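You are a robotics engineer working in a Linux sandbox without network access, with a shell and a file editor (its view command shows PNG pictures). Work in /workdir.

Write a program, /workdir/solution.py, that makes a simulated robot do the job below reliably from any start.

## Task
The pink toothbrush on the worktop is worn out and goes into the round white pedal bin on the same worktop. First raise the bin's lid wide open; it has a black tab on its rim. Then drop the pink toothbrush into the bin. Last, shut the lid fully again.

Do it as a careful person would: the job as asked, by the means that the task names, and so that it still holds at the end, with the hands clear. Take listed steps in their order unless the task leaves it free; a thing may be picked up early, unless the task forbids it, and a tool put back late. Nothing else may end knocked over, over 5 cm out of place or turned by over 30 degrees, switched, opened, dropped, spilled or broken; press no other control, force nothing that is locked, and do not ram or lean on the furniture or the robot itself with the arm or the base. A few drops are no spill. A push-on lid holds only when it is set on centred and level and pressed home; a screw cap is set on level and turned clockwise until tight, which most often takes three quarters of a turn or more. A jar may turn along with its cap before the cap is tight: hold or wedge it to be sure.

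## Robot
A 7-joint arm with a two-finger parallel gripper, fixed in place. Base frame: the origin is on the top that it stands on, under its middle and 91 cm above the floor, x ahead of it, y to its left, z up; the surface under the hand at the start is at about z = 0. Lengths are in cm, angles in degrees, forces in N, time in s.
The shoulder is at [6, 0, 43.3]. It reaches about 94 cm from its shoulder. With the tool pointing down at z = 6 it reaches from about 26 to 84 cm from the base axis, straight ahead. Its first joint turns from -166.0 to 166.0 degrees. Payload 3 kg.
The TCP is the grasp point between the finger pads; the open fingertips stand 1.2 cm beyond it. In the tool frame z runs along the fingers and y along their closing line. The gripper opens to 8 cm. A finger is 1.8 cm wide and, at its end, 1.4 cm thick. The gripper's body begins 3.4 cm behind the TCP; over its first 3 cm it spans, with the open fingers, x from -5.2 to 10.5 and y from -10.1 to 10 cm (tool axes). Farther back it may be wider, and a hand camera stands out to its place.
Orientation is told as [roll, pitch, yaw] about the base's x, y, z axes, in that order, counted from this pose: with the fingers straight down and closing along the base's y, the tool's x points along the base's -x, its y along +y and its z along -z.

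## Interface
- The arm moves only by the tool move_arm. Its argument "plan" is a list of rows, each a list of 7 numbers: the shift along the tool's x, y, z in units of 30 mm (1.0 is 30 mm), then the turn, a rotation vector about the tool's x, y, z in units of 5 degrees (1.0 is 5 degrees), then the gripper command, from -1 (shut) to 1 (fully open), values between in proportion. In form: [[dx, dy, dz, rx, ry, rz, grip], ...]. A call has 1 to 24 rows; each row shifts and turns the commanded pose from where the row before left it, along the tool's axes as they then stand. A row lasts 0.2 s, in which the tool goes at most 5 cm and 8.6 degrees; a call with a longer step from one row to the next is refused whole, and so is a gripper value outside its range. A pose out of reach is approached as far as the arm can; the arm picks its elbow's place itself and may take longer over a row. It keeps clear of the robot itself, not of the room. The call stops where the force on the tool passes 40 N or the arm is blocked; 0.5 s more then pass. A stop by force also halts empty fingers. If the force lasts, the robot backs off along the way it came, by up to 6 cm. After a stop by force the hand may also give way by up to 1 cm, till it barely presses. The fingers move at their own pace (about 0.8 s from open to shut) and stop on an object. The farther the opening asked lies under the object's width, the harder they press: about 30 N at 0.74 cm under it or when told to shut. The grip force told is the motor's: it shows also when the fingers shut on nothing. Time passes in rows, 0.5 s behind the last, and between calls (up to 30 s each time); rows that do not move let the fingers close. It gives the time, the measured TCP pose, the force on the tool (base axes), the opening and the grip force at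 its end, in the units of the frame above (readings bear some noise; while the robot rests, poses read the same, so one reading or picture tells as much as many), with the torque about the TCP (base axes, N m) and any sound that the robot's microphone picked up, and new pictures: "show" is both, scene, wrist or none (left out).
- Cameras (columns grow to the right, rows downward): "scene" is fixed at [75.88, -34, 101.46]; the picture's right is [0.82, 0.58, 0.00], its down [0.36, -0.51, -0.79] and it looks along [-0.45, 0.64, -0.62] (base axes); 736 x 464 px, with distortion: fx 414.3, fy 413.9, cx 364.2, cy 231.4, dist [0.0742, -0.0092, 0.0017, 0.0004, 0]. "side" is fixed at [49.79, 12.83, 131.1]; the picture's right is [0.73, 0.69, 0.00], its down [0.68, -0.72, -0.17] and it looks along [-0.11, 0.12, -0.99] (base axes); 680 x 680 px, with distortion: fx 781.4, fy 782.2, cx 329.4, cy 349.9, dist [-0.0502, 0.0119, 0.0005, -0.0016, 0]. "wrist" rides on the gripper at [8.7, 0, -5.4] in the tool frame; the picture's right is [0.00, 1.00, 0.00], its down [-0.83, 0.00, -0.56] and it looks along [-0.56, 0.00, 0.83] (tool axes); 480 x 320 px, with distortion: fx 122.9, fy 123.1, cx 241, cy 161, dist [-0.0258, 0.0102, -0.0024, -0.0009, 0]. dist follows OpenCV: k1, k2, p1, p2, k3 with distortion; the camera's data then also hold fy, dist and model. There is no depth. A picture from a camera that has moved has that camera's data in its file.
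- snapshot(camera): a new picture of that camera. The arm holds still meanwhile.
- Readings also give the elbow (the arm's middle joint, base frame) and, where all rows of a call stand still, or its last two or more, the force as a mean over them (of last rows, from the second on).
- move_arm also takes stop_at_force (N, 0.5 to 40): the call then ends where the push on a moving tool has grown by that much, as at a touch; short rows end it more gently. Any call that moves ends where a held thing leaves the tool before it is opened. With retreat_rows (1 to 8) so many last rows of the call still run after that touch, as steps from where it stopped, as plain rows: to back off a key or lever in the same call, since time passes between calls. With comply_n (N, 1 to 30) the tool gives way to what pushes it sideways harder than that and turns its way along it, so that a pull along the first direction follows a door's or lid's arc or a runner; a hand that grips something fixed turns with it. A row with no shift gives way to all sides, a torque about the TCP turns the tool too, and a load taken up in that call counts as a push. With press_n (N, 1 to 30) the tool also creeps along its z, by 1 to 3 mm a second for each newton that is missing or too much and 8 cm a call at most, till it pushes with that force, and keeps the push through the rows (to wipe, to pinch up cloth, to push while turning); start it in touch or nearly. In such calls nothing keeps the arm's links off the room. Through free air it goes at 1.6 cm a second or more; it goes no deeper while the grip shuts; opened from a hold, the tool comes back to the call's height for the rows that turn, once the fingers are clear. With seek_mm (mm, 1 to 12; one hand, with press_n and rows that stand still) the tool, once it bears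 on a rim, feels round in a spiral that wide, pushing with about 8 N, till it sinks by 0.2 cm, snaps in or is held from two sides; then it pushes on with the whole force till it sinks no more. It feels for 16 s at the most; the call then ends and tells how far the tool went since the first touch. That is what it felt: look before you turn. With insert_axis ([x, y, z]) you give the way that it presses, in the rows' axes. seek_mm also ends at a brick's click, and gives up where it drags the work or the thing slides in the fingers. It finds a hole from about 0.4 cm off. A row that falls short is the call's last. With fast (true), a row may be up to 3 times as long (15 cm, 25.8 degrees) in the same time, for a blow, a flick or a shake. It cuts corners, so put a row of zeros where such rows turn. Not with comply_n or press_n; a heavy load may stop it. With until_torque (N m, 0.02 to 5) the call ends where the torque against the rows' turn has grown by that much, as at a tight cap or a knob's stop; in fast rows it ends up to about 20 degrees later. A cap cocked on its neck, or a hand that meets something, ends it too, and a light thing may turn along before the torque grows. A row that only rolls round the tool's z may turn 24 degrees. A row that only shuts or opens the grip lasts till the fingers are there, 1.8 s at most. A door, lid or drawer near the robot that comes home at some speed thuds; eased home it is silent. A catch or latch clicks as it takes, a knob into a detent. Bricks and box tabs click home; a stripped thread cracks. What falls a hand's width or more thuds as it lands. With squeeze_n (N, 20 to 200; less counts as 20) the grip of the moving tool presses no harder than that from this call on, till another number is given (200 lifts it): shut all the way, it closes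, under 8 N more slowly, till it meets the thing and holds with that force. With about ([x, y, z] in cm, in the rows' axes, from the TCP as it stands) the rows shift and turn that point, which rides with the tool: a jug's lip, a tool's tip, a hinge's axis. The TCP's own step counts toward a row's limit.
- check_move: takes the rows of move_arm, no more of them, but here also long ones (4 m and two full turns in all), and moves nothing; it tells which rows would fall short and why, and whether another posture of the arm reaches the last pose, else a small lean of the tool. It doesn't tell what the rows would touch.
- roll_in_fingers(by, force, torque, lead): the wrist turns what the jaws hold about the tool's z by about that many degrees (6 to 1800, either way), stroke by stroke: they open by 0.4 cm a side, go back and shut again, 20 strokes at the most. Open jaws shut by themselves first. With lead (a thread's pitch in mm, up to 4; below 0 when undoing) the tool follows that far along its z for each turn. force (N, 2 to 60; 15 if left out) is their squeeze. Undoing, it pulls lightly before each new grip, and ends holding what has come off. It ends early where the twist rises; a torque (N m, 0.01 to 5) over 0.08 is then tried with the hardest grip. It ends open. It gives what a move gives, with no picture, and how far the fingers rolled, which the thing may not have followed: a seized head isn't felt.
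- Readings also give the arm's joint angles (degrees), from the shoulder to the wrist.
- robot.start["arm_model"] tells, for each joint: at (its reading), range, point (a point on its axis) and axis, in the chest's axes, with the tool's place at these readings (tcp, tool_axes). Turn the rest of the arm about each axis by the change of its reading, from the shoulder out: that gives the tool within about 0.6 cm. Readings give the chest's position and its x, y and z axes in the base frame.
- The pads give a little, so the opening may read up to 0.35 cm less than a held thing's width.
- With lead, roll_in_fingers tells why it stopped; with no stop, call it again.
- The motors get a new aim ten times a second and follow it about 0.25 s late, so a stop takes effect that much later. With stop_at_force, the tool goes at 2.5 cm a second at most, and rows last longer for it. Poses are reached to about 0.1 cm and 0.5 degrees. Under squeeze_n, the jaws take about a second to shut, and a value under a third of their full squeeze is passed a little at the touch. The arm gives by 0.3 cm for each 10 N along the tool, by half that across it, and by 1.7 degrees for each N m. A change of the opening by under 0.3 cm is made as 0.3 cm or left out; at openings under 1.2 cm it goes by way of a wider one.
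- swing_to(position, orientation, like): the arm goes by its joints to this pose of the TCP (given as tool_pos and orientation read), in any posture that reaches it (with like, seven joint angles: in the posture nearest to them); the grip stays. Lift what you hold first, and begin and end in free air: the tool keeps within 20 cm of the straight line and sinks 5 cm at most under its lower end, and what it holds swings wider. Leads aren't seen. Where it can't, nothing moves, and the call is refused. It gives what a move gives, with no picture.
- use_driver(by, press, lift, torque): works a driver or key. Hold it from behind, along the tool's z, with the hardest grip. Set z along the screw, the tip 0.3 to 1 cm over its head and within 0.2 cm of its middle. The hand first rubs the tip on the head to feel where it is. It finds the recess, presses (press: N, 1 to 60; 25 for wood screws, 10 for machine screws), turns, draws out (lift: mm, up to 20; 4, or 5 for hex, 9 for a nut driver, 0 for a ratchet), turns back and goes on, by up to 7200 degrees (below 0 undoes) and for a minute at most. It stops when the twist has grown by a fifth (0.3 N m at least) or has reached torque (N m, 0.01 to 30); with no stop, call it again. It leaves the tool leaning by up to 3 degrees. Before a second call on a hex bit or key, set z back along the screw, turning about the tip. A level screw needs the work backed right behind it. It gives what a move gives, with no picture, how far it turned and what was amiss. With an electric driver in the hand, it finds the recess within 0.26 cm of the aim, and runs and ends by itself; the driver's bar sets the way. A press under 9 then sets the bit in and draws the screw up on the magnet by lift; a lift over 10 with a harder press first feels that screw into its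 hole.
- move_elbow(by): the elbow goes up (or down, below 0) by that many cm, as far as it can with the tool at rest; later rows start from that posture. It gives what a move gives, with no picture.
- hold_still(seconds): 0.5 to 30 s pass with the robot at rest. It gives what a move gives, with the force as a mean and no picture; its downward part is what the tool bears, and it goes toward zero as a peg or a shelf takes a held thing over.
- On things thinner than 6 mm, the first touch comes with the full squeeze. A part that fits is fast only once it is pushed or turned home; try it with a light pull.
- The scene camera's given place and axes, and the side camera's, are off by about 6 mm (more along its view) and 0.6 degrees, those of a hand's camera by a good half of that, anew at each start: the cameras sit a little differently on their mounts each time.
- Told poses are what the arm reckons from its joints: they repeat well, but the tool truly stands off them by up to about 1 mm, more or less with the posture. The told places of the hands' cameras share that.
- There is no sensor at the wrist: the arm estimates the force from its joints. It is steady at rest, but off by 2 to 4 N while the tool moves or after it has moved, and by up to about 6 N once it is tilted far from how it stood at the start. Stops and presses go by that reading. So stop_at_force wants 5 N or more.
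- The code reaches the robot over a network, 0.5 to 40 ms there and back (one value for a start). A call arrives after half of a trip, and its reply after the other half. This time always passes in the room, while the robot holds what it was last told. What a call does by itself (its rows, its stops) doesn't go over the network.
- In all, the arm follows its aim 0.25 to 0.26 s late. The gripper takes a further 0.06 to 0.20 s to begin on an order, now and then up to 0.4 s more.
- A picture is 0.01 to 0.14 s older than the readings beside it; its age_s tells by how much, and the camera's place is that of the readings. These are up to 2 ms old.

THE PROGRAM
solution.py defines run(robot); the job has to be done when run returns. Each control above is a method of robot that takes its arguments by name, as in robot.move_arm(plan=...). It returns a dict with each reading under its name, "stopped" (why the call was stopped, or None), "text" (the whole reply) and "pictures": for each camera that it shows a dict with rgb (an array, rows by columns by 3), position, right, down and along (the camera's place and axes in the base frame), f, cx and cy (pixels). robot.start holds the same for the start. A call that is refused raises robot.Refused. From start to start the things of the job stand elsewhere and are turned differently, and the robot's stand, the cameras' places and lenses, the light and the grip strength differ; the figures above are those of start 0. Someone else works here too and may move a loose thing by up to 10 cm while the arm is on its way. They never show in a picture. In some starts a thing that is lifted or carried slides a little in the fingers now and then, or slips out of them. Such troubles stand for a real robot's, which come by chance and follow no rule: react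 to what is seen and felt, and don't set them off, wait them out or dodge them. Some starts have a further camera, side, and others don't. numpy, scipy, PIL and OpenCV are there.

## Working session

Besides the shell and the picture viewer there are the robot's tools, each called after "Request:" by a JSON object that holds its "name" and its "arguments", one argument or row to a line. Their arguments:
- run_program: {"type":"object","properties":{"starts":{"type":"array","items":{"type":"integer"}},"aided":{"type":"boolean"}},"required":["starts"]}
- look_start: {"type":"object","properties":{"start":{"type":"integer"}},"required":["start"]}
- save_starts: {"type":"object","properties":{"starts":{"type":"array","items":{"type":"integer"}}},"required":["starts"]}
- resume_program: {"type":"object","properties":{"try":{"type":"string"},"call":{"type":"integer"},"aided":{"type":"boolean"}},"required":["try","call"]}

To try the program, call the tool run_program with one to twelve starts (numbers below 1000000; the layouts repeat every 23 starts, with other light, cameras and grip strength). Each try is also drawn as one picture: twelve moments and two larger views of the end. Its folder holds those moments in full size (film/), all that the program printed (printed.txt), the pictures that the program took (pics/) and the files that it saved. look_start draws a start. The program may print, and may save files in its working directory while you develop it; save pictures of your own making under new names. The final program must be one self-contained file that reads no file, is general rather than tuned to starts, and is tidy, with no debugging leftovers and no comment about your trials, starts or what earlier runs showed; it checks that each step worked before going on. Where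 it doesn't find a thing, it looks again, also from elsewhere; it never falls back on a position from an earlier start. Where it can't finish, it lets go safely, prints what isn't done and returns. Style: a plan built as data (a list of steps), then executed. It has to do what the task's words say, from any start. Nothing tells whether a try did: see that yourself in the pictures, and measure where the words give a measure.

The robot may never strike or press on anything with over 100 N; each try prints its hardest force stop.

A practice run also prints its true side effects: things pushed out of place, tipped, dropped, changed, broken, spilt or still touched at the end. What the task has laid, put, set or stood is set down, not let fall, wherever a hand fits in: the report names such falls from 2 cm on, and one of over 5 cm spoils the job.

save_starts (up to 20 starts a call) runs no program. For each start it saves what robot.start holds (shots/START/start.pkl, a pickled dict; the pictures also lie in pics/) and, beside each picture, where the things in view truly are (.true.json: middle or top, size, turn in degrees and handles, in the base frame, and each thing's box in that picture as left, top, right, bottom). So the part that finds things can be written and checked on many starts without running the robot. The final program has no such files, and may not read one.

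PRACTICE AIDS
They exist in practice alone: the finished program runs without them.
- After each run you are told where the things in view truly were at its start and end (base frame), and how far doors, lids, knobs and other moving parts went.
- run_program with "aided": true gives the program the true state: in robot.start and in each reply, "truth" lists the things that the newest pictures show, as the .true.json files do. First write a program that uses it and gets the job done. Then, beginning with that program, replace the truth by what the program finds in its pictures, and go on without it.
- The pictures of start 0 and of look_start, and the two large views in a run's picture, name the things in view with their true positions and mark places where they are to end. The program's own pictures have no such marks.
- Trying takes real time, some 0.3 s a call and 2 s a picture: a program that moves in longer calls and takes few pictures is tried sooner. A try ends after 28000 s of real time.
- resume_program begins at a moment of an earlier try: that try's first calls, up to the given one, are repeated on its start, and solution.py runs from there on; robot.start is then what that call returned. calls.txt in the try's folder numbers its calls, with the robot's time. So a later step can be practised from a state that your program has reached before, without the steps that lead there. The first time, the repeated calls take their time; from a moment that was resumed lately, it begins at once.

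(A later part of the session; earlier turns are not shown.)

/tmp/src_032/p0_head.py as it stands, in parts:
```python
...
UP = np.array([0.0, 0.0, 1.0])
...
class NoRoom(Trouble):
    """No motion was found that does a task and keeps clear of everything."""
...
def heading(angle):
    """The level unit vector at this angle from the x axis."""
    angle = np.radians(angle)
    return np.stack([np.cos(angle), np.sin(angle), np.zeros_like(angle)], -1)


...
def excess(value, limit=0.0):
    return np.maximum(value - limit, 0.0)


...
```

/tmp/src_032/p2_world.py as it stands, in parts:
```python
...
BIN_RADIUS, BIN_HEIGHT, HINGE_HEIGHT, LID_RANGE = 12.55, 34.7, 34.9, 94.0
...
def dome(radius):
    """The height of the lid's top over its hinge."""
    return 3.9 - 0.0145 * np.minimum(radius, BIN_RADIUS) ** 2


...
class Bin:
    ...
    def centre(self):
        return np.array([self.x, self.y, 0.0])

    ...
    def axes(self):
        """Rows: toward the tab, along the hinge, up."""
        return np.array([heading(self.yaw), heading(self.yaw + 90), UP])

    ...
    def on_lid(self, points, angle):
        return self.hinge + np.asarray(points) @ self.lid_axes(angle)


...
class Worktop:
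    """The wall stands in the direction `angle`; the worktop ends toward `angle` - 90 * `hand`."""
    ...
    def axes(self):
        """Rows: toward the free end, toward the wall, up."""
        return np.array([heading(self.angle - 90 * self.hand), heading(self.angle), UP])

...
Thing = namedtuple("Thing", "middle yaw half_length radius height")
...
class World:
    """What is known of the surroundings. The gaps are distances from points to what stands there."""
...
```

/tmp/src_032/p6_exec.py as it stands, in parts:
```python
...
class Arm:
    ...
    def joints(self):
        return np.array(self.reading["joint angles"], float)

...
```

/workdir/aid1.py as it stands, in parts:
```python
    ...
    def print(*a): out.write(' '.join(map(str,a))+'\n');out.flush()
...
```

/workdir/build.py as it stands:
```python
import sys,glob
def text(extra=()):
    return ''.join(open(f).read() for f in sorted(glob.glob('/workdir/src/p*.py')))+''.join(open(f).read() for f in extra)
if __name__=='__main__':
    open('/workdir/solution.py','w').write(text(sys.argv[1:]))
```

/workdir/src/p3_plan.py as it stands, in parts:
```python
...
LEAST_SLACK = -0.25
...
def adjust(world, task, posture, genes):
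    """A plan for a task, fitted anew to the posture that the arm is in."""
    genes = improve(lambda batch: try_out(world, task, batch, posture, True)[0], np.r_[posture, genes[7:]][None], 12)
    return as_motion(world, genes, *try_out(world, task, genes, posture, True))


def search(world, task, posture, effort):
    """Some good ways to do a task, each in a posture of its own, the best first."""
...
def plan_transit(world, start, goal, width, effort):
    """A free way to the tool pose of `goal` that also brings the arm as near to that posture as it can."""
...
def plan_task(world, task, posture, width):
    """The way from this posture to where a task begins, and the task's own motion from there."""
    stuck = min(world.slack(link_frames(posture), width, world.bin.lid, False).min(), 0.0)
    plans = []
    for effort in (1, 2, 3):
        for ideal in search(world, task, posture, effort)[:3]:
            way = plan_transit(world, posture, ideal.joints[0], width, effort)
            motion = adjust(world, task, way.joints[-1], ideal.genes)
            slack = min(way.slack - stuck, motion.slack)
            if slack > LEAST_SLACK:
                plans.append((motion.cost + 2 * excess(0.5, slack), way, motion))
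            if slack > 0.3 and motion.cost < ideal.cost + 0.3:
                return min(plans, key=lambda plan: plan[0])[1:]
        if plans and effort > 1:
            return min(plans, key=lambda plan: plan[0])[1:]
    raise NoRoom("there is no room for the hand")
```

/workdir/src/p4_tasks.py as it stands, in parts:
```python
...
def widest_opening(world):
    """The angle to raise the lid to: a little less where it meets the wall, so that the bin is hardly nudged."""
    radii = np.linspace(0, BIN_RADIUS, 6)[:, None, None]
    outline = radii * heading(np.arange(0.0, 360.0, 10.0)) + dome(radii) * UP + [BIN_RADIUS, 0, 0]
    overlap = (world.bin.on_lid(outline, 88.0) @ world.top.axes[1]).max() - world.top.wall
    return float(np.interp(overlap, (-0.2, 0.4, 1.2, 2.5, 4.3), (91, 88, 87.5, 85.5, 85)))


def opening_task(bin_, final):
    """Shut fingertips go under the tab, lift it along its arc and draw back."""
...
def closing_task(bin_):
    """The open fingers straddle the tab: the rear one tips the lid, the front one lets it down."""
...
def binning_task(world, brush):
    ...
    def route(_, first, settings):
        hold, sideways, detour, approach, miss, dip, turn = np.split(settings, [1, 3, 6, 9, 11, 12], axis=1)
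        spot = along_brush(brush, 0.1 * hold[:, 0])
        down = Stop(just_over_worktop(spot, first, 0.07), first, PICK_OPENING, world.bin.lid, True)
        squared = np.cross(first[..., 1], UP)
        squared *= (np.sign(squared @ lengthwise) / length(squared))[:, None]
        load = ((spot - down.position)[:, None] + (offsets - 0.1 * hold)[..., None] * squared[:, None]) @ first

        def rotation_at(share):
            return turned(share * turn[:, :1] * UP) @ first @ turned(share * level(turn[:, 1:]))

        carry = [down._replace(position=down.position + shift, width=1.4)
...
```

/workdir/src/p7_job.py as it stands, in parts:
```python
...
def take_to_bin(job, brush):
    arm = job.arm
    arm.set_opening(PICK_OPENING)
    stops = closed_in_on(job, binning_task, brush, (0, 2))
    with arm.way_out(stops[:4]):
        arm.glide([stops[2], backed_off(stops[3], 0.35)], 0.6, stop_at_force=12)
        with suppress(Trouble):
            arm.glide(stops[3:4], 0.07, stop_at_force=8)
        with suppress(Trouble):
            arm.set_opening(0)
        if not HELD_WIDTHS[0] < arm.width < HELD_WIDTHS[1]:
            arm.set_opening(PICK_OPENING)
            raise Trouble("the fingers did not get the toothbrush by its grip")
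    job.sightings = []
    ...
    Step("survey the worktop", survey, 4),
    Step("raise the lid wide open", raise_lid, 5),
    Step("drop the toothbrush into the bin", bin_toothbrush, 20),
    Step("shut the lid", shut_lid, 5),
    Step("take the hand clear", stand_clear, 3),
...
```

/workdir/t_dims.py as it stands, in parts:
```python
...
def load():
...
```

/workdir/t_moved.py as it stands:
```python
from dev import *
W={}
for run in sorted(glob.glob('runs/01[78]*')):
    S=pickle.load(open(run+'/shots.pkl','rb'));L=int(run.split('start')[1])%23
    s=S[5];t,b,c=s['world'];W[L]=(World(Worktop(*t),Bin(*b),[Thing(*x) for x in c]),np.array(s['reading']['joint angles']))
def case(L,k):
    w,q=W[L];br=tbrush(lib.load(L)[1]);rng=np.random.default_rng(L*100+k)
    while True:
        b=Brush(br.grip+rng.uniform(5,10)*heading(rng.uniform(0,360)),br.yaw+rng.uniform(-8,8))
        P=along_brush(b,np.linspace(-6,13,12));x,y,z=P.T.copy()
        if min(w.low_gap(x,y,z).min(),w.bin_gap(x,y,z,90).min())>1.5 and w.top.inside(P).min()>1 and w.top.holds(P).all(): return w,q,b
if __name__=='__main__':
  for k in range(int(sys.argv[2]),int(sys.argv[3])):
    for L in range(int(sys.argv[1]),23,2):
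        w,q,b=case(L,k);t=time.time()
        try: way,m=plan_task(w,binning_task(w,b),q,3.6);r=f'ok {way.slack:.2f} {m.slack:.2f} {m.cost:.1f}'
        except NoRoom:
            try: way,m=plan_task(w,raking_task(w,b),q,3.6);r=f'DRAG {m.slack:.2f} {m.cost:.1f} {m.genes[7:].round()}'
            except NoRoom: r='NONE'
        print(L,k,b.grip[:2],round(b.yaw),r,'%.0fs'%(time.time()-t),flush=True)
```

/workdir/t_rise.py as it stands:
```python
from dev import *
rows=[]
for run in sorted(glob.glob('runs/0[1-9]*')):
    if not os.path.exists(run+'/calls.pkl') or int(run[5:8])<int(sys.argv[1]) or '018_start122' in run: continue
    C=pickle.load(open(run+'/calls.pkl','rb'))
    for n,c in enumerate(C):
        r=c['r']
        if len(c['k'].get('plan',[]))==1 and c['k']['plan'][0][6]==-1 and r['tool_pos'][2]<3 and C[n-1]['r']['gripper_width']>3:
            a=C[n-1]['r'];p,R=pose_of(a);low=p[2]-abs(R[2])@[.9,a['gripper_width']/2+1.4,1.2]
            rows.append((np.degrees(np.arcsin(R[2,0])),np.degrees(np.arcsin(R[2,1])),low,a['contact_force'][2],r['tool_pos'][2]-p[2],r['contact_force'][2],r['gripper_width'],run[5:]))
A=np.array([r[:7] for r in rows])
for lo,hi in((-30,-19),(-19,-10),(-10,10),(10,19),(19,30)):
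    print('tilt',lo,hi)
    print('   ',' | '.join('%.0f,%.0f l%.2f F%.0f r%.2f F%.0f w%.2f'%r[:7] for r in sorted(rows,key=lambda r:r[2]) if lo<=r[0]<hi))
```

```bash
cd /workdir; grep -h "RAISED\|inbin" runs/034_*/out.txt | cut -c1-330; grep -n "RAISED" -A6 -B6 runs/034_start327/out.txt | cut -c1-330; python audit.py 034 2>&1 | tail -20 | cut -c1-200
```

```text
 205 inbin True
 186 call RAISED a move was stopped (stopped in row 5: the force on the tool passed its limit at 40 N (the readings are from after the stop); the commanded pose is now the measured one) 0s 96.6 [-2.02, -28.59, 1.4] [0.0, 10.1, -150.2] 3.6 [-0.4, -0.3, -0.3]
 210 inbin True
 204 inbin True
 193 inbin True
 224 inbin True
 231 inbin True
 217 inbin True
 237 inbin True
 234 inbin True
 212 inbin True
 210 inbin True
 202 inbin True
17- 146      #31 [] [0.0, 3.4, -1.2] w 3.6 [34.83, -18.22, 61.71] t 64.4
18- 169 plan binning way 0.98 slack 0.78 cost 0.41 [-119.   19.   12.  162.   22.    7.   23.] [ -5.   8. -16.  11. -24. -14.   4. -35.  -8.   1.  -4.  37.  53.  -4.  23.]
19- 179   sight 8 (array([ -1.4, -28.2]), '29 pink 0.34 head 0.208 d 18')
20- 181   refit slack 0.77 cost 0.41
21- 182   sight 9 (array([ -1.5, -28.3]), '29 pink 0.32 head 0.177 d 13')
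22- 185   refit slack 0.77 cost 0.46
23: 186 call RAISED a move was stopped (stopped in row 5: the force on the tool passed its limit at 40 N (the readings are from after the stop); the commanded pose is now the measured one) 0s 96.6 [-2.02, -28.59, 1.4] [0.0, 10.1, -150.2] 3.6 [-0.4, -0.3, -0.3]
24- 186      #53 [] [0.0, -0.6, -0.7] w 1.42 [-2.02, -28.6, 1.41] t 97.7
25- 196 track 10 (39.1 -18.8 336.6 90.5) like 0.75 2
26- 198      #59 ['heard: thud'] [0.6, 1.9, -0.8] w 3.62 [38.46, -23.48, 38.85] t 113.0
27- 201 plan looking way 1.00 slack 0.98 cost 0.04 [-53.  -3.  16. 107.   7.  97.  26.] []
28- 210 track 11 (39.1 -18.7 336.5 90.4) like 0.87 3
29- 210 inbin True
034_start326 L4 room 2.7@138#42 low 6.9@88#47 binarm 7.6@138#26 F 4@39 thud [105.1] off 0 inbin 1 0
034_start327 L5 room 5.0@42#24 low 6.9@95#41 binarm -4.2@160#10 F 4@40 thud [113.0] off 0 inbin 1 0
034_start330 L8 room 5.2@159#24 low 1.8@94#47 binarm 4.6@108#21 F 5@56 thud [109.4] off 0 inbin 1 0
034_start331 L9 room 1.9@138#51 low 3.4@92#42 binarm 7.6@138#26 F 6@50 thud [107.3] off 0 inbin 1 0
034_start332 L10 room 4.6@47#24 low 6.5@98#47 binarm -0.3@156#12 F 4@57 thud [119.1] off 0 inbin 1 0
034_start333 L11 room 3.6@53#24 low 2.9@98#44 binarm 5.9@112#28 F 5@43 thud [113.5] off 0 inbin 1 0
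034_start334 L12 room 5.5@58#10 low 1.7@94#35 binarm 4.5@121#28 F 6@42 thud [109.2] off 0 inbin 1 0
034_start335 L13 room 2.8@69#41 low 5.4@118#47 binarm 4.5@133#24 F 6@187 thud [134.0] off 0 inbin 1 0
034_start336 L14 room 3.0@64#8 low 3.7@126#21 binarm 4.7@153#26 F 5@94 thud [141.1] off 0 inbin 1 0
034_start337 L15 room 5.4@125#21 low 0.9@96#47 binarm 4.7@125#28 F 3@40 thud [110.6] off 0 inbin 1 0
034_start338 L16 room 2.6@140#51 low 3.3@89#21 binarm 4.9@105#21 F 4@159 thud [106.2] off 0 inbin 1 0
034_start340 L18 room 2.8@135#42 low 2.2@90#42 binarm 4.3@92#21 F 6@43 thud [103.9] off 0 inbin 1 0
```

```bash
cd /workdir; sed -i 's/just_over_worktop(spot, first, 0.07)/just_over_worktop(spot, first, 0.15)/' src/p4_tasks.py; sed -i 's/backed_off(stops\[3\], 0.35)/backed_off(stops[3], 0.3)/' src/p7_job.py; python build.py dbg.py; python -c "print([(s,s%23) for s in (342,343,344,345,346,347,348,349,350,362,374,375)])"
```

```text
[(342, 20), (343, 21), (344, 22), (345, 0), (346, 1), (347, 2), (348, 3), (349, 4), (350, 5), (362, 17), (374, 6), (375, 7)]
```

Request:
{"name": "run_program", "arguments": {
  "starts": [342,343,344,345,346,347,348,349,350,362,374,375]
}}

```text
start 342: the program ran to its end; ended at 208 s after 118 calls; force stops 0; side effects: none; picture: runs/035_start342/film.png
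truly, at the start (base frame, cm): pedal bin lid middle [29.4, -48.0, 36.3], turned to -0.0 degrees (shut 0.0, open 94.0); toothbrush middle [7.2, -22.1, 0.8], turned 10.0 degrees; pedal bin middle [29.5, -48.0, 17.3], turned -114.0 degrees
truly, at the end (base frame, cm): pedal bin lid middle [29.4, -48.0, 36.3], turned to -0.0 degrees (shut 0.0, open 94.0); pedal bin middle [29.5, -48.0, 17.3], turned -114.0 degrees
truly, parts that move: pedal bin lid turns from 0 (shut) to 94 (open) degrees: -0 at the start, -0 to 90.5 on the way, -0 at the end; pedal turns from 0 (shut) to 6 (open) degrees: -0 at the start, -0 to -0 on the way, -0 at the end; soap dispenser pump slides from 0 (shut) to 13 (open) mm: -0 at the start, -0 to -0 on the way, -0 at the end; top sink unit drawer slides from 0 (shut) to 475 (open) mm: 0 at the start, 0 to 0 on the way, 0 at the end
drop the toothbrush into the bin: a move was stopped (stopped in row 3: the held thing left the tool; the commanded pose is now the measured one)
Done: the toothbrush is in the bin and the lid is shut.

start 343: the program ran to its end; ended at 175 s after 94 calls; force stops 0; side effects: none; picture: runs/035_start343/film.png
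truly, at the start (base frame, cm): pedal bin lid middle [48.8, 16.9, 36.3], turned to -0.0 degrees (shut 0.0, open 94.0); toothbrush middle [0.8, -20.8, 0.8], turned 45.0 degrees; pedal bin middle [48.8, 17.0, 17.3], turned 12.0 degrees
truly, at the end (base frame, cm): pedal bin lid middle [48.8, 16.9, 36.3], turned to -0.0 degrees (shut 0.0, open 94.0); pedal bin middle [48.8, 17.0, 17.3], turned 12.0 degrees
truly, parts that move: pedal bin lid turns from 0 (shut) to 94 (open) degrees: -0 at the start, -0 to 90.1 on the way, -0 at the end; pedal turns from 0 (shut) to 6 (open) degrees: -0 at the start, -0 to -0 on the way, -0 at the end; top sink unit drawer slides from 0 (shut) to 475 (open) mm: 0 at the start, 0 to 0 on the way, 0 at the end
Done: the toothbrush is in the bin and the lid is shut.

start 344: the program ran to its end; ended at 186 s after 98 calls; force stops 0; side effects: none; picture: runs/035_start344/film.png
truly, at the start (base frame, cm): pedal bin lid middle [35.1, -51.7, 36.3], turned to -0.0 degrees (shut 0.0, open 94.0); toothbrush middle [12.1, -21.8, 0.8], turned -169.0 degrees; pedal bin middle [35.2, -51.7, 17.3], turned -71.0 degrees
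truly, at the end (base frame, cm): pedal bin lid middle [33.2, -51.4, 36.3], turned to -0.0 degrees (shut 0.0, open 94.0); pedal bin middle [33.3, -51.4, 17.3], turned -76.0 degrees
truly, parts that move: pedal bin lid turns from 0 (shut) to 94 (open) degrees: -0 at the start, -0 to 88.4 on the way, -0 at the end; pedal turns from 0 (shut) to 6 (open) degrees: -0 at the start, -0 to -0 on the way, -0 at the end; soap dispenser pump slides from 0 (shut) to 13 (open) mm: -0 at the start, -0 to -0 on the way, -0 at the end
Done: the toothbrush is in the bin and the lid is shut.

start 345: the program ran to its end; ended at 183 s after 99 calls; force stops 0; side effects: none; picture: runs/035_start345/film.png
truly, at the start (base frame, cm): pedal bin lid middle [49.7, 28.1, 36.3], turned to -0.0 degrees (shut 0.0, open 94.0); toothbrush middle [27.3, 9.9, 0.8], turned -78.0 degrees; pedal bin middle [49.8, 28.1, 17.3], turned -85.0 degrees
truly, at the end (base frame, cm): pedal bin lid middle [49.7, 28.0, 36.3], turned to -0.0 degrees (shut 0.0, open 94.0); pedal bin middle [49.8, 28.0, 17.3], turned -84.0 degrees
truly, parts that move: pedal bin lid turns from 0 (shut) to 94 (open) degrees: -0 at the start, -0 to 90.5 on the way, -0 at the end; soap dispenser pump slides from 0 (shut) to 13 (open) mm: -0 at the start, -0 to -0 on the way, -0 at the end; pedal turns from 0 (shut) to 6 (open) degrees: -0 at the start, -0 to -0 on the way, -0 at the end; second sink unit drawer slides from 0 (shut) to 475 (open) mm: 0 at the start, 0 to 0 on the way, 0 at the end; third sink unit drawer slides from 0 (shut) to 475 (open) mm: 0 at the start, 0 to 0 on the way, 0 at the end
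Done: the toothbrush is in the bin and the lid is shut.

start 346: the program ran to its end; ended at 207 s after 107 calls; force stops 0; side effects: none; picture: runs/035_start346/film.png
truly, at the start (base frame, cm): pedal bin lid middle [58.4, -16.3, 36.3], turned to -0.0 degrees (shut 0.0, open 94.0); toothbrush middle [33.2, -2.0, 0.8], turned 76.0 degrees; pedal bin middle [58.4, -16.4, 17.3], turned -161.0 degrees
truly, at the end (base frame, cm): pedal bin lid middle [58.4, -16.3, 36.3], turned to -0.0 degrees (shut 0.0, open 94.0); pedal bin middle [58.4, -16.4, 17.3], turned -161.0 degrees
truly, parts that move: pedal bin lid turns from 0 (shut) to 94 (open) degrees: -0 at the start, -0 to 90.7 on the way, -0 at the end; soap dispenser pump slides from 0 (shut) to 13 (open) mm: -0 at the start, -0 to -0 on the way, -0 at the end; pedal turns from 0 (shut) to 6 (open) degrees: -0 at the start, -0 to -0 on the way, -0 at the end
Done: the toothbrush is in the bin and the lid is shut.

start 347: the program ran to its end; ended at 205 s after 110 calls; force stops 0; side effects: none; picture: runs/035_start347/film.png
truly, at the start (base frame, cm): pedal bin lid middle [33.7, -48.8, 36.3], turned to -0.0 degrees (shut 0.0, open 94.0); toothbrush middle [11.6, -19.1, 0.8], turned 168.0 degrees; pedal bin middle [33.6, -48.9, 17.3], turned 135.0 degrees
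truly, at the end (base frame, cm): pedal bin lid middle [33.7, -48.8, 36.3], turned to -0.0 degrees (shut 0.0, open 94.0); pedal bin middle [33.6, -48.9, 17.3], turned 135.0 degrees
truly, parts that move: pedal bin lid turns from 0 (shut) to 94 (open) degrees: -0 at the start, -0 to 90.3 on the way, -0 at the end; top sink unit drawer slides from 0 (shut) to 475 (open) mm: 0 at the start, 0 to 0 on the way, 0 at the end; soap dispenser pump slides from 0 (shut) to 13 (open) mm: -0 at the start, -0 to -0 on the way, -0 at the end; pedal turns from 0 (shut) to 6 (open) degrees: -0 at the start, -0 to -0 on the way, -0 at the end; second sink unit drawer slides from 0 (shut) to 475 (open) mm: 0 at the start, 0 to 0 on the way, 0 at the end
Done: the toothbrush is in the bin and the lid is shut.

start 348: the program ran to its end; ended at 175 s after 95 calls; force stops 0; side effects: none; picture: runs/035_start348/film.png
truly, at the start (base frame, cm): pedal bin lid middle [53.0, -19.2, 36.3], turned to -0.0 degrees (shut 0.0, open 94.0); toothbrush middle [16.6, -16.0, 0.8], turned 163.0 degrees; pedal bin middle [53.1, -19.2, 17.3], turned -64.0 degrees
truly, at the end (base frame, cm): pedal bin lid middle [52.7, -20.6, 36.3], turned to -0.0 degrees (shut 0.0, open 94.0); pedal bin middle [52.8, -20.5, 17.3], turned -59.0 degrees
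truly, parts that move: pedal bin lid turns from 0 (shut) to 94 (open) degrees: -0 at the start, -0 to 89.3 on the way, -0 at the end; pedal turns from 0 (shut) to 6 (open) degrees: -0 at the start, -0 to -0 on the way, -0 at the end; soap dispenser pump slides from 0 (shut) to 13 (open) mm: -0 at the start, -0 to -0 on the way, -0 at the end; top sink unit drawer slides from 0 (shut) to 475 (open) mm: 0 at the start, 0 to 0 on the way, 0 at the end; second sink unit drawer slides from 0 (shut) to 475 (open) mm: 0 at the start, 0 to 0 on the way, 0 at the end; third sink unit drawer slides from 0 (shut) to 475 (open) mm: 0 at the start, 0 to 0 on the way, 0 at the end
Done: the toothbrush is in the bin and the lid is shut.

start 349: the program ran to its end; ended at 208 s after 117 calls; force stops 0; side effects: none; picture: runs/035_start349/film.png
truly, at the start (base frame, cm): pedal bin lid middle [47.3, -17.5, 36.3], turned to -0.0 degrees (shut 0.0, open 94.0); toothbrush middle [4.7, -26.0, 0.8], turned 73.0 degrees; pedal bin middle [47.4, -17.4, 17.3], turned -46.0 degrees
truly, at the end (base frame, cm): pedal bin lid middle [47.3, -17.5, 36.3], turned to -0.0 degrees (shut 0.0, open 94.0); pedal bin middle [47.4, -17.5, 17.3], turned -46.0 degrees
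truly, parts that move: pedal bin lid turns from 0 (shut) to 94 (open) degrees: -0 at the start, -0 to 90.4 on the way, -0 at the end; pedal turns from 0 (shut) to 6 (open) degrees: -0 at the start, -0 to -0 on the way, -0 at the end; soap dispenser pump slides from 0 (shut) to 13 (open) mm: -0 at the start, -0 to -0 on the way, -0 at the end; top sink unit drawer slides from 0 (shut) to 475 (open) mm: 0 at the start, 0 to 0 on the way, 0 at the end; second sink unit drawer slides from 0 (shut) to 475 (open) mm: 0 at the start, 0 to 0 on the way, 0 at the end
drop the toothbrush into the bin: the toothbrush lies otherwise than it did
Done: the toothbrush is in the bin and the lid is shut.

start 350: the program ran to its end; ended at 185 s after 102 calls; force stops 0; side effects: none; picture: runs/035_start350/film.png
truly, at the start (base frame, cm): pedal bin lid middle [39.4, -18.9, 36.3], turned to -0.0 degrees (shut 0.0, open 94.0); toothbrush middle [1.6, -26.4, 0.8], turned 29.0 degrees; pedal bin middle [39.3, -18.8, 17.3], turned 67.0 degrees
truly, at the end (base frame, cm): pedal bin lid middle [39.4, -18.9, 36.3], turned to -0.0 degrees (shut 0.0, open 94.0); pedal bin middle [39.3, -18.8, 17.3], turned 67.0 degrees
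truly, parts that move: pedal bin lid turns from 0 (shut) to 94 (open) degrees: -0 at the start, -0 to 90.3 on the way, -0 at the end; pedal turns from 0 (shut) to 6 (open) degrees: -0 at the start, -0 to -0 on the way, -0 at the end; soap dispenser pump slides from 0 (shut) to 13 (open) mm: -0 at the start, -0 to -0 on the way, -0 at the end; top sink unit drawer slides from 0 (shut) to 475 (open) mm: 0 at the start, 0 to 0 on the way, 0 at the end; second sink unit drawer slides from 0 (shut) to 475 (open) mm: 0 at the start, 0 to 0 on the way, 0 at the end
Done: the toothbrush is in the bin and the lid is shut.

start 362: the program ran to its end; ended at 173 s after 91 calls; force stops 0; side effects: none; picture: runs/035_start362/film.png
truly, at the start (base frame, cm): pedal bin lid middle [42.4, -22.4, 36.3], turned to -0.0 degrees (shut 0.0, open 94.0); toothbrush middle [4.2, -24.5, 0.8], turned -176.0 degrees; pedal bin middle [42.5, -22.3, 17.3], turned -40.0 degrees
truly, at the end (base frame, cm): pedal bin lid middle [41.8, -22.4, 36.3], turned to -0.0 degrees (shut 0.0, open 94.0); pedal bin middle [41.9, -22.4, 17.3], turned -42.0 degrees
truly, parts that move: pedal bin lid turns from 0 (shut) to 94 (open) degrees: -0 at the start, -0 to 87.8 on the way, -0 at the end; pedal turns from 0 (shut) to 6 (open) degrees: -0 at the start, -0 to -0 on the way, -0 at the end; top sink unit drawer slides from 0 (shut) to 475 (open) mm: 0 at the start, 0 to 0 on the way, 0 at the end; soap dispenser pump slides from 0 (shut) to 13 (open) mm: -0 at the start, -0 to -0 on the way, -0 at the end; second sink unit drawer slides from 0 (shut) to 475 (open) mm: 0 at the start, 0 to 0 on the way, 0 at the end; third sink unit drawer slides from 0 (shut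) to 475 (open) mm: 0 at the start, 0 to 0 on the way, 0 at the end
Done: the toothbrush is in the bin and the lid is shut.

start 374: the program ran to its end; ended at 269 s after 134 calls; force stops 0; side effects: none; picture: runs/035_start374/film.png
truly, at the start (base frame, cm): pedal bin lid middle [42.0, 19.7, 36.3], turned to -0.0 degrees (shut 0.0, open 94.0); toothbrush middle [13.0, -21.6, 0.8], turned -15.0 degrees; pedal bin middle [42.1, 19.7, 17.3], turned -88.0 degrees
truly, at the end (base frame, cm): pedal bin lid middle [42.1, 19.6, 36.3], turned to -0.0 degrees (shut 0.0, open 94.0); pedal bin middle [42.2, 19.6, 17.3], turned -88.0 degrees
truly, parts that move: pedal bin lid turns from 0 (shut) to 94 (open) degrees: -0 at the start, -0 to 90.3 on the way, -0 at the end; soap dispenser pump slides from 0 (shut) to 13 (open) mm: -0 at the start, -0 to -0 on the way, -0 at the end; pedal turns from 0 (shut) to 6 (open) degrees: -0 at the start, -0 to -0 on the way, -0 at the end
drop the toothbrush into the bin: the toothbrush lies otherwise than it did
shut the lid: there is no room for the hand
Done: the toothbrush is in the bin and the lid is shut.

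start 375: the program ran to its end; ended at 194 s after 100 calls; force stops 0; side effects: none; picture: runs/035_start375/film.png
truly, at the start (base frame, cm): pedal bin lid middle [17.0, -46.1, 36.3], turned to -0.0 degrees (shut 0.0, open 94.0); toothbrush middle [4.3, -25.9, 0.8], turned -178.0 degrees; pedal bin middle [17.1, -46.1, 17.3], turned -67.0 degrees
truly, at the end (base frame, cm): pedal bin lid middle [17.0, -46.1, 36.3], turned to -0.0 degrees (shut 0.0, open 94.0); pedal bin middle [17.1, -46.1, 17.3], turned -67.0 degrees
truly, parts that move: pedal bin lid turns from 0 (shut) to 94 (open) degrees: -0 at the start, -0 to 90.6 on the way, -0 at the end; pedal turns from 0 (shut) to 6 (open) degrees: -0 at the start, -0 to -0 on the way, -0 at the end; soap dispenser pump slides from 0 (shut) to 13 (open) mm: -0 at the start, -0 to -0 on the way, -0 at the end; second sink unit drawer slides from 0 (shut) to 475 (open) mm: 0 at the start, 0 to 0 on the way, 0 at the end
Done: the toothbrush is in the bin and the lid is shut.
```

```bash
cd /workdir; python t_rise.py 35 | fold -w 220; grep -h "RAISED\|inbin F" runs/035_*/out.txt | cut -c1-300; grep "plan \|track\|refit" runs/035_start374/out.txt | tail -12 | cut -c1-200; cat t_close3.py
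```

```text
tilt -30 -19
    
tilt -19 -10
    -17,-2 l0.21 F0 r0.04 F3 w1.29
tilt -10 10
    0,2 l0.16 F1 r0.00 F0 w1.39 | 9,2 l0.22 F1 r0.00 F1 w1.42
tilt 10 19
    10,-0 l0.14 F2 r0.00 F1 w1.40
tilt 19 30
    25,-2 l0.06 F2 r0.01 F2 w1.29 | 22,0 l0.11 F-0 r0.00 F0 w1.38 | 22,-1 l0.13 F-0 r0.00 F0 w1.38 | 19,-0 l0.13 F-1 r0.02 F-1 w1.39 | 24,-1 l0.14 F1 r0.00 F0 w1.37 | 22,3 l0.14 F1 r-0.01 F1 w1.37 | 21,1 l0.16 F0 r0.23 F
9 w1.22 | 19,0 l0.19 F-1 r-0.01 F-1 w1.40 | 24,-2 l0.24 F1 r0.22 F8 w1.35
 198 call RAISED a move was stopped (stopped in row 3: the held thing left the tool; the commanded pose is now the measured one) 0s 96.5 [1.65, -23.05, 3.92] [-2.0, 23.7, -156.0] 0.0 [0.6, -0.1, 0.3]
 341 plan_task RAISED there is no room for the hand 10s 186.0 [45.44, 20.49, 53.16] [-0.5, 9.2, 12.1] 3.61 [0.1, -0.2, 2.4]
 372 call RAISED a move was stopped (stopped in row 18: the force on the tool changed by as much as was asked; the commanded pose now lies on the row's line, as far along as the tool got) 1s 252.1 [30.95, 23.17, 36.4] [-40.0, 17.1, 100.7] 7.64 [0.4, -1.3, 4.6]
 312   refit slack 0.60 cost 1.44
 314   refit slack 0.60 cost 1.51
 324 track 18 (42.2 19.5 180.9 91.7) like 0.65 2
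 327 plan looking way 1.00 slack 0.97 cost 0.03 [ 50. -16. -21. 119.  -3.  86.  19.] []
 331 track 19 (42.2 19.5 181.6 91.6) like 0.78 3
 341 plan looking way 0.89 slack 0.99 cost 0.02 [ 12. -43. -21. 135.  -9.  99.  -6.] []
 348 track 20 (42.2 19.6 182.0 91.3) like 0.85 3
 355 plan closing way 1.00 slack -0.06 cost 7.91 [122. -47. -56.  95. -53. 106. -60.] [  1.  30.  -6.  -5.  11.   3. -11. -27.  74.  12.]
 365 track 21 (42.2 19.4 181.5 90.6) like 0.85 3
 365   refit slack -0.02 cost 7.43
 377 track 24 (42.0 19.6 181.9 1.2) like 0.72 1
 378 plan looking way 0.53 slack 0.99 cost 0.04 [ 41. -57. -28. 139. -23. 105. -15.] []
from t_moved import *
for L in map(int,sys.argv[1].split(',')):
  w,q=W[L]
  for lid in map(float,sys.argv[2:]):
    radii = np.linspace(0, BIN_RADIUS, 6)[:, None, None];out=f'L{L}'
    outline = radii * heading(np.arange(0.0, 360.0, 10.0)) + dome(radii) * UP + [BIN_RADIUS, 0, 0]
    b=w.bin;ov=max((b.on_lid(outline,lid)@w.top.axes[1]).max()-w.top.wall,0)
    c=b.centre-ov*w.top.axes[1];w2=World(w.top,Bin(c[0],c[1],b.yaw,lid),w.clutter)
    t=time.time()
    try:
        way,m=plan_task(w2,closing_task(w2.bin),q,3.6);out+=f' close{lid:.0f} {m.slack:.2f}/{m.cost:.1f} {m.genes[7:].round()}'
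        sl=w2.slack(link_frames(m.joints[2]),m.stops[2].width,lid,True);out+=f' {BALLS[FIRST_ELBOW+sl.argmin()]} z {(w2.bin.lid_axes(lid)@m.stops[2].rotation[:,2]).round(2).tolist()} y {(w2.bin.lid_axes(lid)@m.stops[2].rotation[:,1]).round(2).tolist()}'
    except NoRoom: out+=f' close{lid:.0f} NONE'
    print(out,'%.0fs'%(time.time()-t),flush=True)
```

```bash
cd /workdir; sed -i 's/just_over_worktop(spot, first, 0.15)/just_over_worktop(spot, first, 0.11)/' src/p4_tasks.py; cat > t_l6.py <<'E'
from dev import *
L=int(sys.argv[1]);part=int(sys.argv[2]);kind=sys.argv[3]
runs=[r for r in sorted(glob.glob('runs/0[23]*')) if int(r.split('start')[1])%23==L and os.path.exists(r+'/shots.pkl')]
rng=np.random.default_rng(part)
for n in range(int(sys.argv[4])):
    run=runs[(2*n+part)%len(runs)];S=pickle.load(open(run+'/shots.pkl','rb'))
    S=[s for s in S if s['world'] and s['world'][2]]
    if not S: continue
    t,b,c=S[0]['world'];q=np.array(pickle.load(open(run+'/shots.pkl','rb'))[0]['reading']['joint angles'])
    top=Worktop(t[0]+rng.normal()*.4,t[1],t[2]+rng.normal()*.4,t[3])
    b=Bin(b[0]+rng.normal()*.3,b[1]+rng.normal()*.3,b[2]+rng.normal()*1,rng.uniform(87,93) if kind=='close' else 0.)
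    w=World(top,b,[Thing(*x) for x in c]);t0=time.time();out=f'{run[5:]} wall {top.wall-b.centre@top.axes[1]:.1f} lid {b.lid:.0f}:'
    task=closing_task(b) if kind=='close' else opening_task(b,widest_opening(w))
    for k in range(3):
        try:
            way,m=plan_task(w,task,q,3.6);out+=f' {m.slack:.2f}/{m.cost:.1f} {m.joints[0].round()} {m.genes[7:].round()}';break
        except NoRoom: out+=' NONE'
    print(out,'%.0fs'%(time.time()-t0),flush=True)
E
(python t_l6.py 6 0 close 10 > /tmp/a0 &  python t_l6.py 6 1 close 10 > /tmp/a1; wait); cat /tmp/a0 /tmp/a1
```

```text
022_start167 wall 15.1 lid 92: 0.00/4.0 [ 69. -38. -34. 127. 139. -15.  -5.] [ 58.   4.  21.   3.   3. -11.  24. -24.  57.   4.] 9s
031_start236 wall 16.2 lid 87: NONE 0.00/5.3 [142. -66. -47.  87. -66. 127.   9.] [23. 28.  2. 12. 20.  4. 15.  9. 68. 16.] 21s
032_start282 wall 14.6 lid 90: -0.02/6.2 [  56.  -33.  -47.  127. -142.  -23.   40.] [49.  3. 20. -3.  9.  4. 25.  7. 77.  1.] 7s
033_start351 wall 15.5 lid 91: -0.22/5.7 [-42.  54. 124.  87. -62. 121. -10.] [ -1.  26. -41.   3.  24.   9.  14.  -9.  64.   8.] 6s
022_start167 wall 15.7 lid 91: -0.14/8.1 [112. -70. -45. 126. -79.  86.  10.] [ 28.  -7.  -9.   4.  12. -15.   9.   0.  71.   5.] 6s
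031_start236 wall 14.6 lid 89: -0.07/6.0 [132. -47. -58.  89. -55. 118. -44.] [ -7.  32. -44.  -2.  26.   2.  -9.   2.  77.  11.] 9s
032_start282 wall 14.5 lid 89: 0.00/3.9 [  39.  -32.  -26.  130. -143.  -13.  -88.] [ 69.  12.  41. -12.   1. -19.  24. -24.  50.   1.] 7s
033_start351 wall 16.2 lid 91: -0.13/8.5 [141. -35. -78.  75. -46. 117.   6.] [ 8. 28. -7.  6.  9. 21. 17. -3. 52.  9.] 9s
022_start167 wall 16.6 lid 87: 0.00/3.8 [  39.  -30.  -29.  127. -143.  -21.   74.] [ 56.   6.  32. -15.   0. -19.  24. -26.  48.   2.] 7s
031_start236 wall 14.7 lid 87: -0.22/8.7 [135. -53. -57.  86. -56. 118.  14.] [ 14.  28. -11.   8.   7.   3.  19.  12.  51.   7.] 6s
032_start259 wall 15.7 lid 90: -0.19/7.1 [ 59. -32. -24. 123. 152. -23.  -8.] [ 50.   1.  17.   1.   6. -10.  25.  10.  80.   1.] 7s
033_start328 wall 15.1 lid 90: NONE -0.02/6.4 [138. -47. -62.  82. -55. 121. -32.] [ -2.  36.  -8.   4.  23.   8.   0. -26.  74.  18.] 23s
035_start374 wall 14.7 lid 89: NONE -0.10/5.9 [  32.  -37.   -8.  145.  -66.   18. -164.] [ 59.   0.  64. -25.  14. -13.   1. -26.  61.   1.] 21s
032_start259 wall 14.6 lid 93: -0.14/7.8 [  46.  -37.  -27.  143.  -83.   11. -150.] [ 53.  -1.  57. -21.   7.  -5.  24.  -6.  60.   1.] 7s
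033_start328 wall 13.6 lid 93: -0.16/8.2 [121. -57. -48. 112. -71. 104. -28.] [ -7.  11. -15.  -2.   8.  -1.  -1. -21.  79.   7.] 14s
035_start374 wall 16.1 lid 93: -0.08/5.3 [146. -60. -54.  83. -70. 128.   2.] [ 13.  23. -21.  11.  18.  22.  14.  15.  63.   9.] 7s
032_start259 wall 14.8 lid 92: -0.20/9.7 [102. -32. -50. 104. -49.  94. -62.] [-14.  22. -13.  -1.  21.   2.  -3. -28.  75.  16.] 6s
```

```bash
cd /workdir; python - <<'E'
def sub(f,a,b):
    s=open(f).read();assert s.count(a)==1,(f,a,s.count(a));open(f,'w').write(s.replace(a,b))
sub('src/p3_plan.py','''    plans = []
    for effort in (1, 2, 3):
        for ideal in search(world, task, posture, effort)[:3]:
            way = plan_transit(world, posture, ideal.joints[0], width, effort)
            motion = adjust(world, task, way.joints[-1], ideal.genes)
            slack = min(way.slack - stuck, motion.slack)
            if slack > LEAST_SLACK:
                plans.append((motion.cost + 2 * excess(0.5, slack), way, motion))
            if slack > 0.3 and motion.cost < ideal.cost + 0.3:
                return min(plans, key=lambda plan: plan[0])[1:]
        if plans and effort > 1:
            return min(plans, key=lambda plan: plan[0])[1:]
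    raise NoRoom("there is no room for the hand")
''','''    ideals = ((effort, ideal) for effort in (1, 2, 3) for ideal in search(world, task, posture, effort)[:3])
    plans = []
    for effort, ideal in ideals:
        way = plan_transit(world, posture, ideal.joints[0], width, effort)
        motion = adjust(world, task, way.joints[-1], ideal.genes)
        slack = min(way.slack - stuck, motion.slack)
        if slack > LEAST_SLACK:
            plans.append((motion.cost + 2 * excess(0.5, slack), way, motion))
        if slack > 0.3 and motion.cost < ideal.cost + 0.3:
            break
    if not plans:
        raise NoRoom("there is no room for the hand")
    return min(plans, key=lambda plan: plan[0])[1:]
''')
sub('src/p7_job.py','raise_lid, 5)','raise_lid, 8)')
sub('src/p7_job.py','shut_lid, 5)','shut_lid, 8)')
E
(python t_l6.py 6 0 close 6 > /tmp/a0; python t_l6.py 6 0 open 4 >> /tmp/a0;  python t_l6.py 19 0 open 4 >> /tmp/a0 ) &  (python t_l6.py 19 1 close 4 > /tmp/a1; python t_l6.py 17 1 close 4 >> /tmp/a1; python t_l6.py 12 1 close 3 >> /tmp/a1; python t_l6.py 8 1 close 3 >> /tmp/a1; python t_l6.py 10 1 close 3 >> /tmp/a1); wait; cat /tmp/a0 /tmp/a1
```

```text
022_start167 wall 15.1 lid 92: 0.00/4.0 [ 69. -38. -34. 127. 139. -15.  -5.] [ 58.   4.  21.   3.   3. -11.  24. -24.  57.   4.] 17s
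031_start236 wall 16.2 lid 87: 0.00/5.7 [129. -76. -43. 102. -61. 109.  17.] [ 39.  27.   5.  25.  25.   4.  24. -17.  72.   8.] 14s
032_start282 wall 14.6 lid 90: NONE 0.00/3.9 [  40.  -28.  -29.  125. -147.  -22.   71.] [ 43.   0.  22. -25.  -9. -18.  24. -26.  54.   2.] 28s
033_start351 wall 15.5 lid 91: -0.00/5.1 [  58.  -31.  -48.  125. -144.  -22.   41.] [42.  1. 14. -1.  7.  7. 25.  3. 72.  1.] 14s
022_start167 wall 15.7 lid 91: 0.00/4.1 [  44.  -29.  -32.  125. -142.  -22.  -98.] [ 50.   4.  24. -11.  -2. -12.  24. -26.  57.   3.] 15s
031_start236 wall 14.6 lid 89: -0.19/6.6 [  44.  -30.  -36.  129. -135.  -22.   37.] [21. -7. 34. 12. 22.  9. 25. 24. 69.  1.] 13s
022_start167 wall 15.1 lid 0: 0.10/3.7 [ 46. -39.  27. 165. 155. -25. -63.] [-70.   8. -26.  14.  17.   3. -26.] 18s
031_start236 wall 15.9 lid 0: 0.12/3.2 [ 44. -38.  30. 164. 155. -24. -58.] [-32.  27.   1.   5.  11.  -1. -26.] 18s
032_start282 wall 15.0 lid 0: 0.04/4.1 [  18.  -49.   27.  165. -154.  -26.   47.] [-45.  31. -29.   0.   7.   3. -26.] 20s
033_start351 wall 14.8 lid 0: 0.11/3.5 [ 46. -38.  29. 165. 155. -25. -64.] [-33.  27.   0.   3.  10.  -5. -26.] 18s
020_start134 wall 18.6 lid 0: 0.74/0.2 [-33.   9. -34. 159.  78. 102. -24.] [53. 32.  7. -2. 15. -0. 21.] 2s
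031_start249 wall 18.8 lid 0: 0.74/0.2 [-32.   8. -36. 159.  78. 102. -25.] [52. 31.  7. -2. 15.  0. 21.] 2s
020_start134 wall 19.1 lid 0: 0.73/0.3 [-34.   8. -34. 158.  74. 102. -24.] [51. 33.  6. -2. 15. -0. 23.] 2s
031_start249 wall 17.8 lid 0: 0.76/0.2 [-33.  10. -35. 159.  78. 104. -26.] [55. 31.  9. -2. 13. -0. 20.] 2s
022_start157 wall 19.0 lid 90: 0.69/0.8 [-20.  12. -11.  77.  41.  95.  18.] [-23.  49.  -1.  -3.   4.  12.  24.  26.  80.   9.] 3s
033_start341 wall 18.3 lid 90: 0.69/0.8 [-19.  13. -12.  76.  41.  94.  20.] [-24.  49.  -0.  -2.   4.  13.  24.  26.  80.   9.] 3s
022_start157 wall 18.0 lid 89: 0.69/0.9 [ 80. -17. -96.  90.  20.  76.  30.] [-45.  44.  12.  -1.  -2.  18.  24.  26.  80.   9.] 3s
033_start341 wall 18.1 lid 93: 0.69/0.8 [-16.  16. -15.  71.  41.  96.  22.] [-31.  36. -11.   0.  10.  19.  24.  26.  80.   9.] 2s
021_start132 wall 16.1 lid 90: 0.34/2.2 [-52. -20.   4. 122.  61. 102.  35.] [ 30.  -4.  -9.  25. -16.   6.  -2.  14.  59.   1.] 3s
022_start178 wall 15.5 lid 90: -0.12/2.9 [-40. -39.   1. 143.  68.  64. -47.] [-46.  49. -14.  11. -25.  -3. -24. -13.  80.   1.] 21s
031_start247 wall 15.1 lid 89: -0.04/2.5 [-63. -39.  13. 138.  71.  85. -37.] [ -4.  34.  -2.  14. -22.  22. -24.  -2.  52.   1.] 20s
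032_start293 wall 15.3 lid 93: NONE NONE NONE 33s
031_start242 wall 17.8 lid 90: 0.69/1.2 [-53.  -6.  16.  98.  47.  97.  68.] [-47.  54. -12.  10.  16.  14.  24.  26.  80.   9.] 3s
022_start150 wall 17.0 lid 90: 0.69/0.9 [-57.  -4.  21.  98.  45.  92.  24.] [-63.  36. -10.  17.  11.  18.  24.  26.  80.  11.] 3s
034_start334 wall 16.5 lid 89: 0.69/0.9 [-50.  -7.  14. 102.  45.  89.  22.] [-63.  35.  -6.  15.   9.  18.  24.  26.  80.  10.] 2s
023_start238 wall 13.4 lid 90: 0.88/0.5 [-83.  -6.  27.  89.  17.  95. -49.] [ 17.  99. -30.  -8.  -3.   7.  -1. -10.  73.  12.] 2s
022_start169 wall 13.0 lid 90: 0.92/0.5 [-75. -11.  21.  95.  15.  91. -36.] [  2.  72. -30.  -8.   7.  -5.  -2.  -3.  57.  18.] 2s
034_start330 wall 13.0 lid 89: 0.93/0.5 [-59. -10.   8.  94.  10.  92. -26.] [  8.  69. -26.  -8.   8.  -4.  -2.  -3.  55.  18.] 2s
032_start263 wall 31.2 lid 90: 0.47/1.5 [  9.  29.  31.  51.  14. 145. -97.] [ -4.  36.  16.   4.  25.   9. -17. -26.  80.  13.] 3s
023_start240 wall 30.7 lid 90: 0.45/1.5 [  14.   26.   24.   52.   12.  145. -103.] [ -3.  33.  12.   5.  25.   5. -18. -26.  80.  16.] 3s
034_start332 wall 30.2 lid 89: 0.43/1.6 [  13.   26.   25.   53.   14.  144. -101.] [ -5.  34.  11.   5.  25.   3. -17. -26.  80.  16.] 3s
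```

```bash
cd /workdir; cat > t_wall.py <<'E'
from dev import *
import re
radii = np.linspace(0, BIN_RADIUS, 6)[:, None, None]
outline = radii * heading(np.arange(0.0, 360.0, 10.0)) + dome(radii) * UP + [BIN_RADIUS, 0, 0]
rows={}
for run in sorted(glob.glob('runs/0[23]*')):
    if not os.path.exists(run+'/calls.pkl') or int(run[5:8])<22: continue
    L=int(run.split('start')[1])%23;txt=open(run+'/out.txt').read()
    m=re.search(r'plan closing way \S+ slack (\S+) cost (\S+).*?\n.*?track \d+ \((.*?)\).*?\n\s*\d+\s+refit slack (\S+)',txt)
    if not m: continue
    C=pickle.load(open(run+'/calls.pkl','rb'));top=Worktop(*C[-1]['world'][0]);b=Bin(*map(float,m[3].split()))
    ov=(b.on_lid(outline,b.lid)@top.axes[1]).max()-top.wall
    rows.setdefault(L,[]).append('%s wall %.1f lid %.0f ov %.1f sl %s/%s'%(run.split('start')[1],top.wall,b.lid,ov,m[1],m[4]))
for L in sorted(rows):
    if L in(3,6,8,9,12,17,19,22,16,18): print(L,' | '.join(rows[L]))
E
python t_wall.py
```

```text
3 164 wall 39.8 lid 88 ov 0.2 sl 0.69/0.69 | 233 wall 39.8 lid 89 ov 0.3 sl 0.73/0.70 | 325 wall 39.5 lid 88 ov 0.2 sl 0.71/0.71 | 348 wall 39.8 lid 89 ov -0.1 sl 0.71/0.71
6 167 wall 34.5 lid 90 ov -2.3 sl -0.04/0.00 | 236 wall 34.8 lid 89 ov -2.0 sl 0.00/0.00 | 259 wall 34.5 lid 89 ov -2.0 sl 0.00/-0.05 | 282 wall 34.2 lid 90 ov -1.6 sl -0.22/-0.25 | 328 wall 34.2 lid 89 ov -2.1 sl -0.10/-0.18 | 351 wall 35.0 lid 90 ov -2.5 sl -0.00/-0.00 | 374 wall 34.8 lid 91 ov -2.4 sl -0.06/-0.02
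8 169 wall 50.0 lid 86 ov 0.4 sl 0.95/0.95 | 238 wall 50.0 lid 86 ov 0.7 sl 0.96/0.96 | 330 wall 50.0 lid 86 ov 0.1 sl 0.95/0.95
9 170 wall 44.8 lid 89 ov -0.2 sl 0.68/0.66 | 239 wall 44.2 lid 88 ov 0.3 sl 0.52/0.64 | 331 wall 45.2 lid 89 ov 0.3 sl 0.59/0.54
12 150 wall 45.0 lid 93 ov 1.1 sl 0.68/0.68 | 242 wall 45.0 lid 86 ov 0.5 sl 0.69/0.69 | 334 wall 44.5 lid 86 ov 1.0 sl 0.69/0.69
16 246 wall 29.8 lid 90 ov -2.0 sl 0.69/0.72 | 269 wall 29.8 lid 90 ov -2.1 sl 0.73/0.72 | 338 wall 29.8 lid 90 ov -2.0 sl 0.72/0.71
17 155 wall 29.2 lid 87 ov 0.4 sl 0.55/0.52 | 178 wall 29.8 lid 87 ov -0.2 sl 0.55/0.59 | 201 wall 29.5 lid 88 ov -0.0 sl 0.44/0.53 | 247 wall 29.2 lid 88 ov 0.3 sl 0.47/0.47 | 270 wall 29.8 lid 88 ov 0.1 sl 0.57/0.52 | 293 wall 29.5 lid 88 ov 0.0 sl 0.53/0.52 | 316 wall 29.5 lid 87 ov 0.2 sl 0.20/0.53 | 339 wall 30.0 lid 88 ov -0.2 sl 0.48/0.00 | 362 wall 30.0 lid 87 ov -0.1 sl 0.63/0.61
18 248 wall 34.8 lid 90 ov -3.2 sl 0.78/0.78 | 340 wall 35.0 lid 90 ov -3.2 sl 0.79/0.78
19 157 wall 49.8 lid 88 ov 0.5 sl 0.69/0.69 | 249 wall 49.2 lid 88 ov 0.4 sl 0.69/0.69 | 341 wall 50.0 lid 88 ov 0.2 sl 0.69/0.69
22 160 wall 49.5 lid 89 ov 0.5 sl 0.56/0.69 | 252 wall 49.8 lid 88 ov 0.3 sl 0.81/0.71 | 321 wall 49.5 lid 88 ov -0.2 sl 0.71/0.71 | 344 wall 49.5 lid 88 ov 0.0 sl 0.71/0.71
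```

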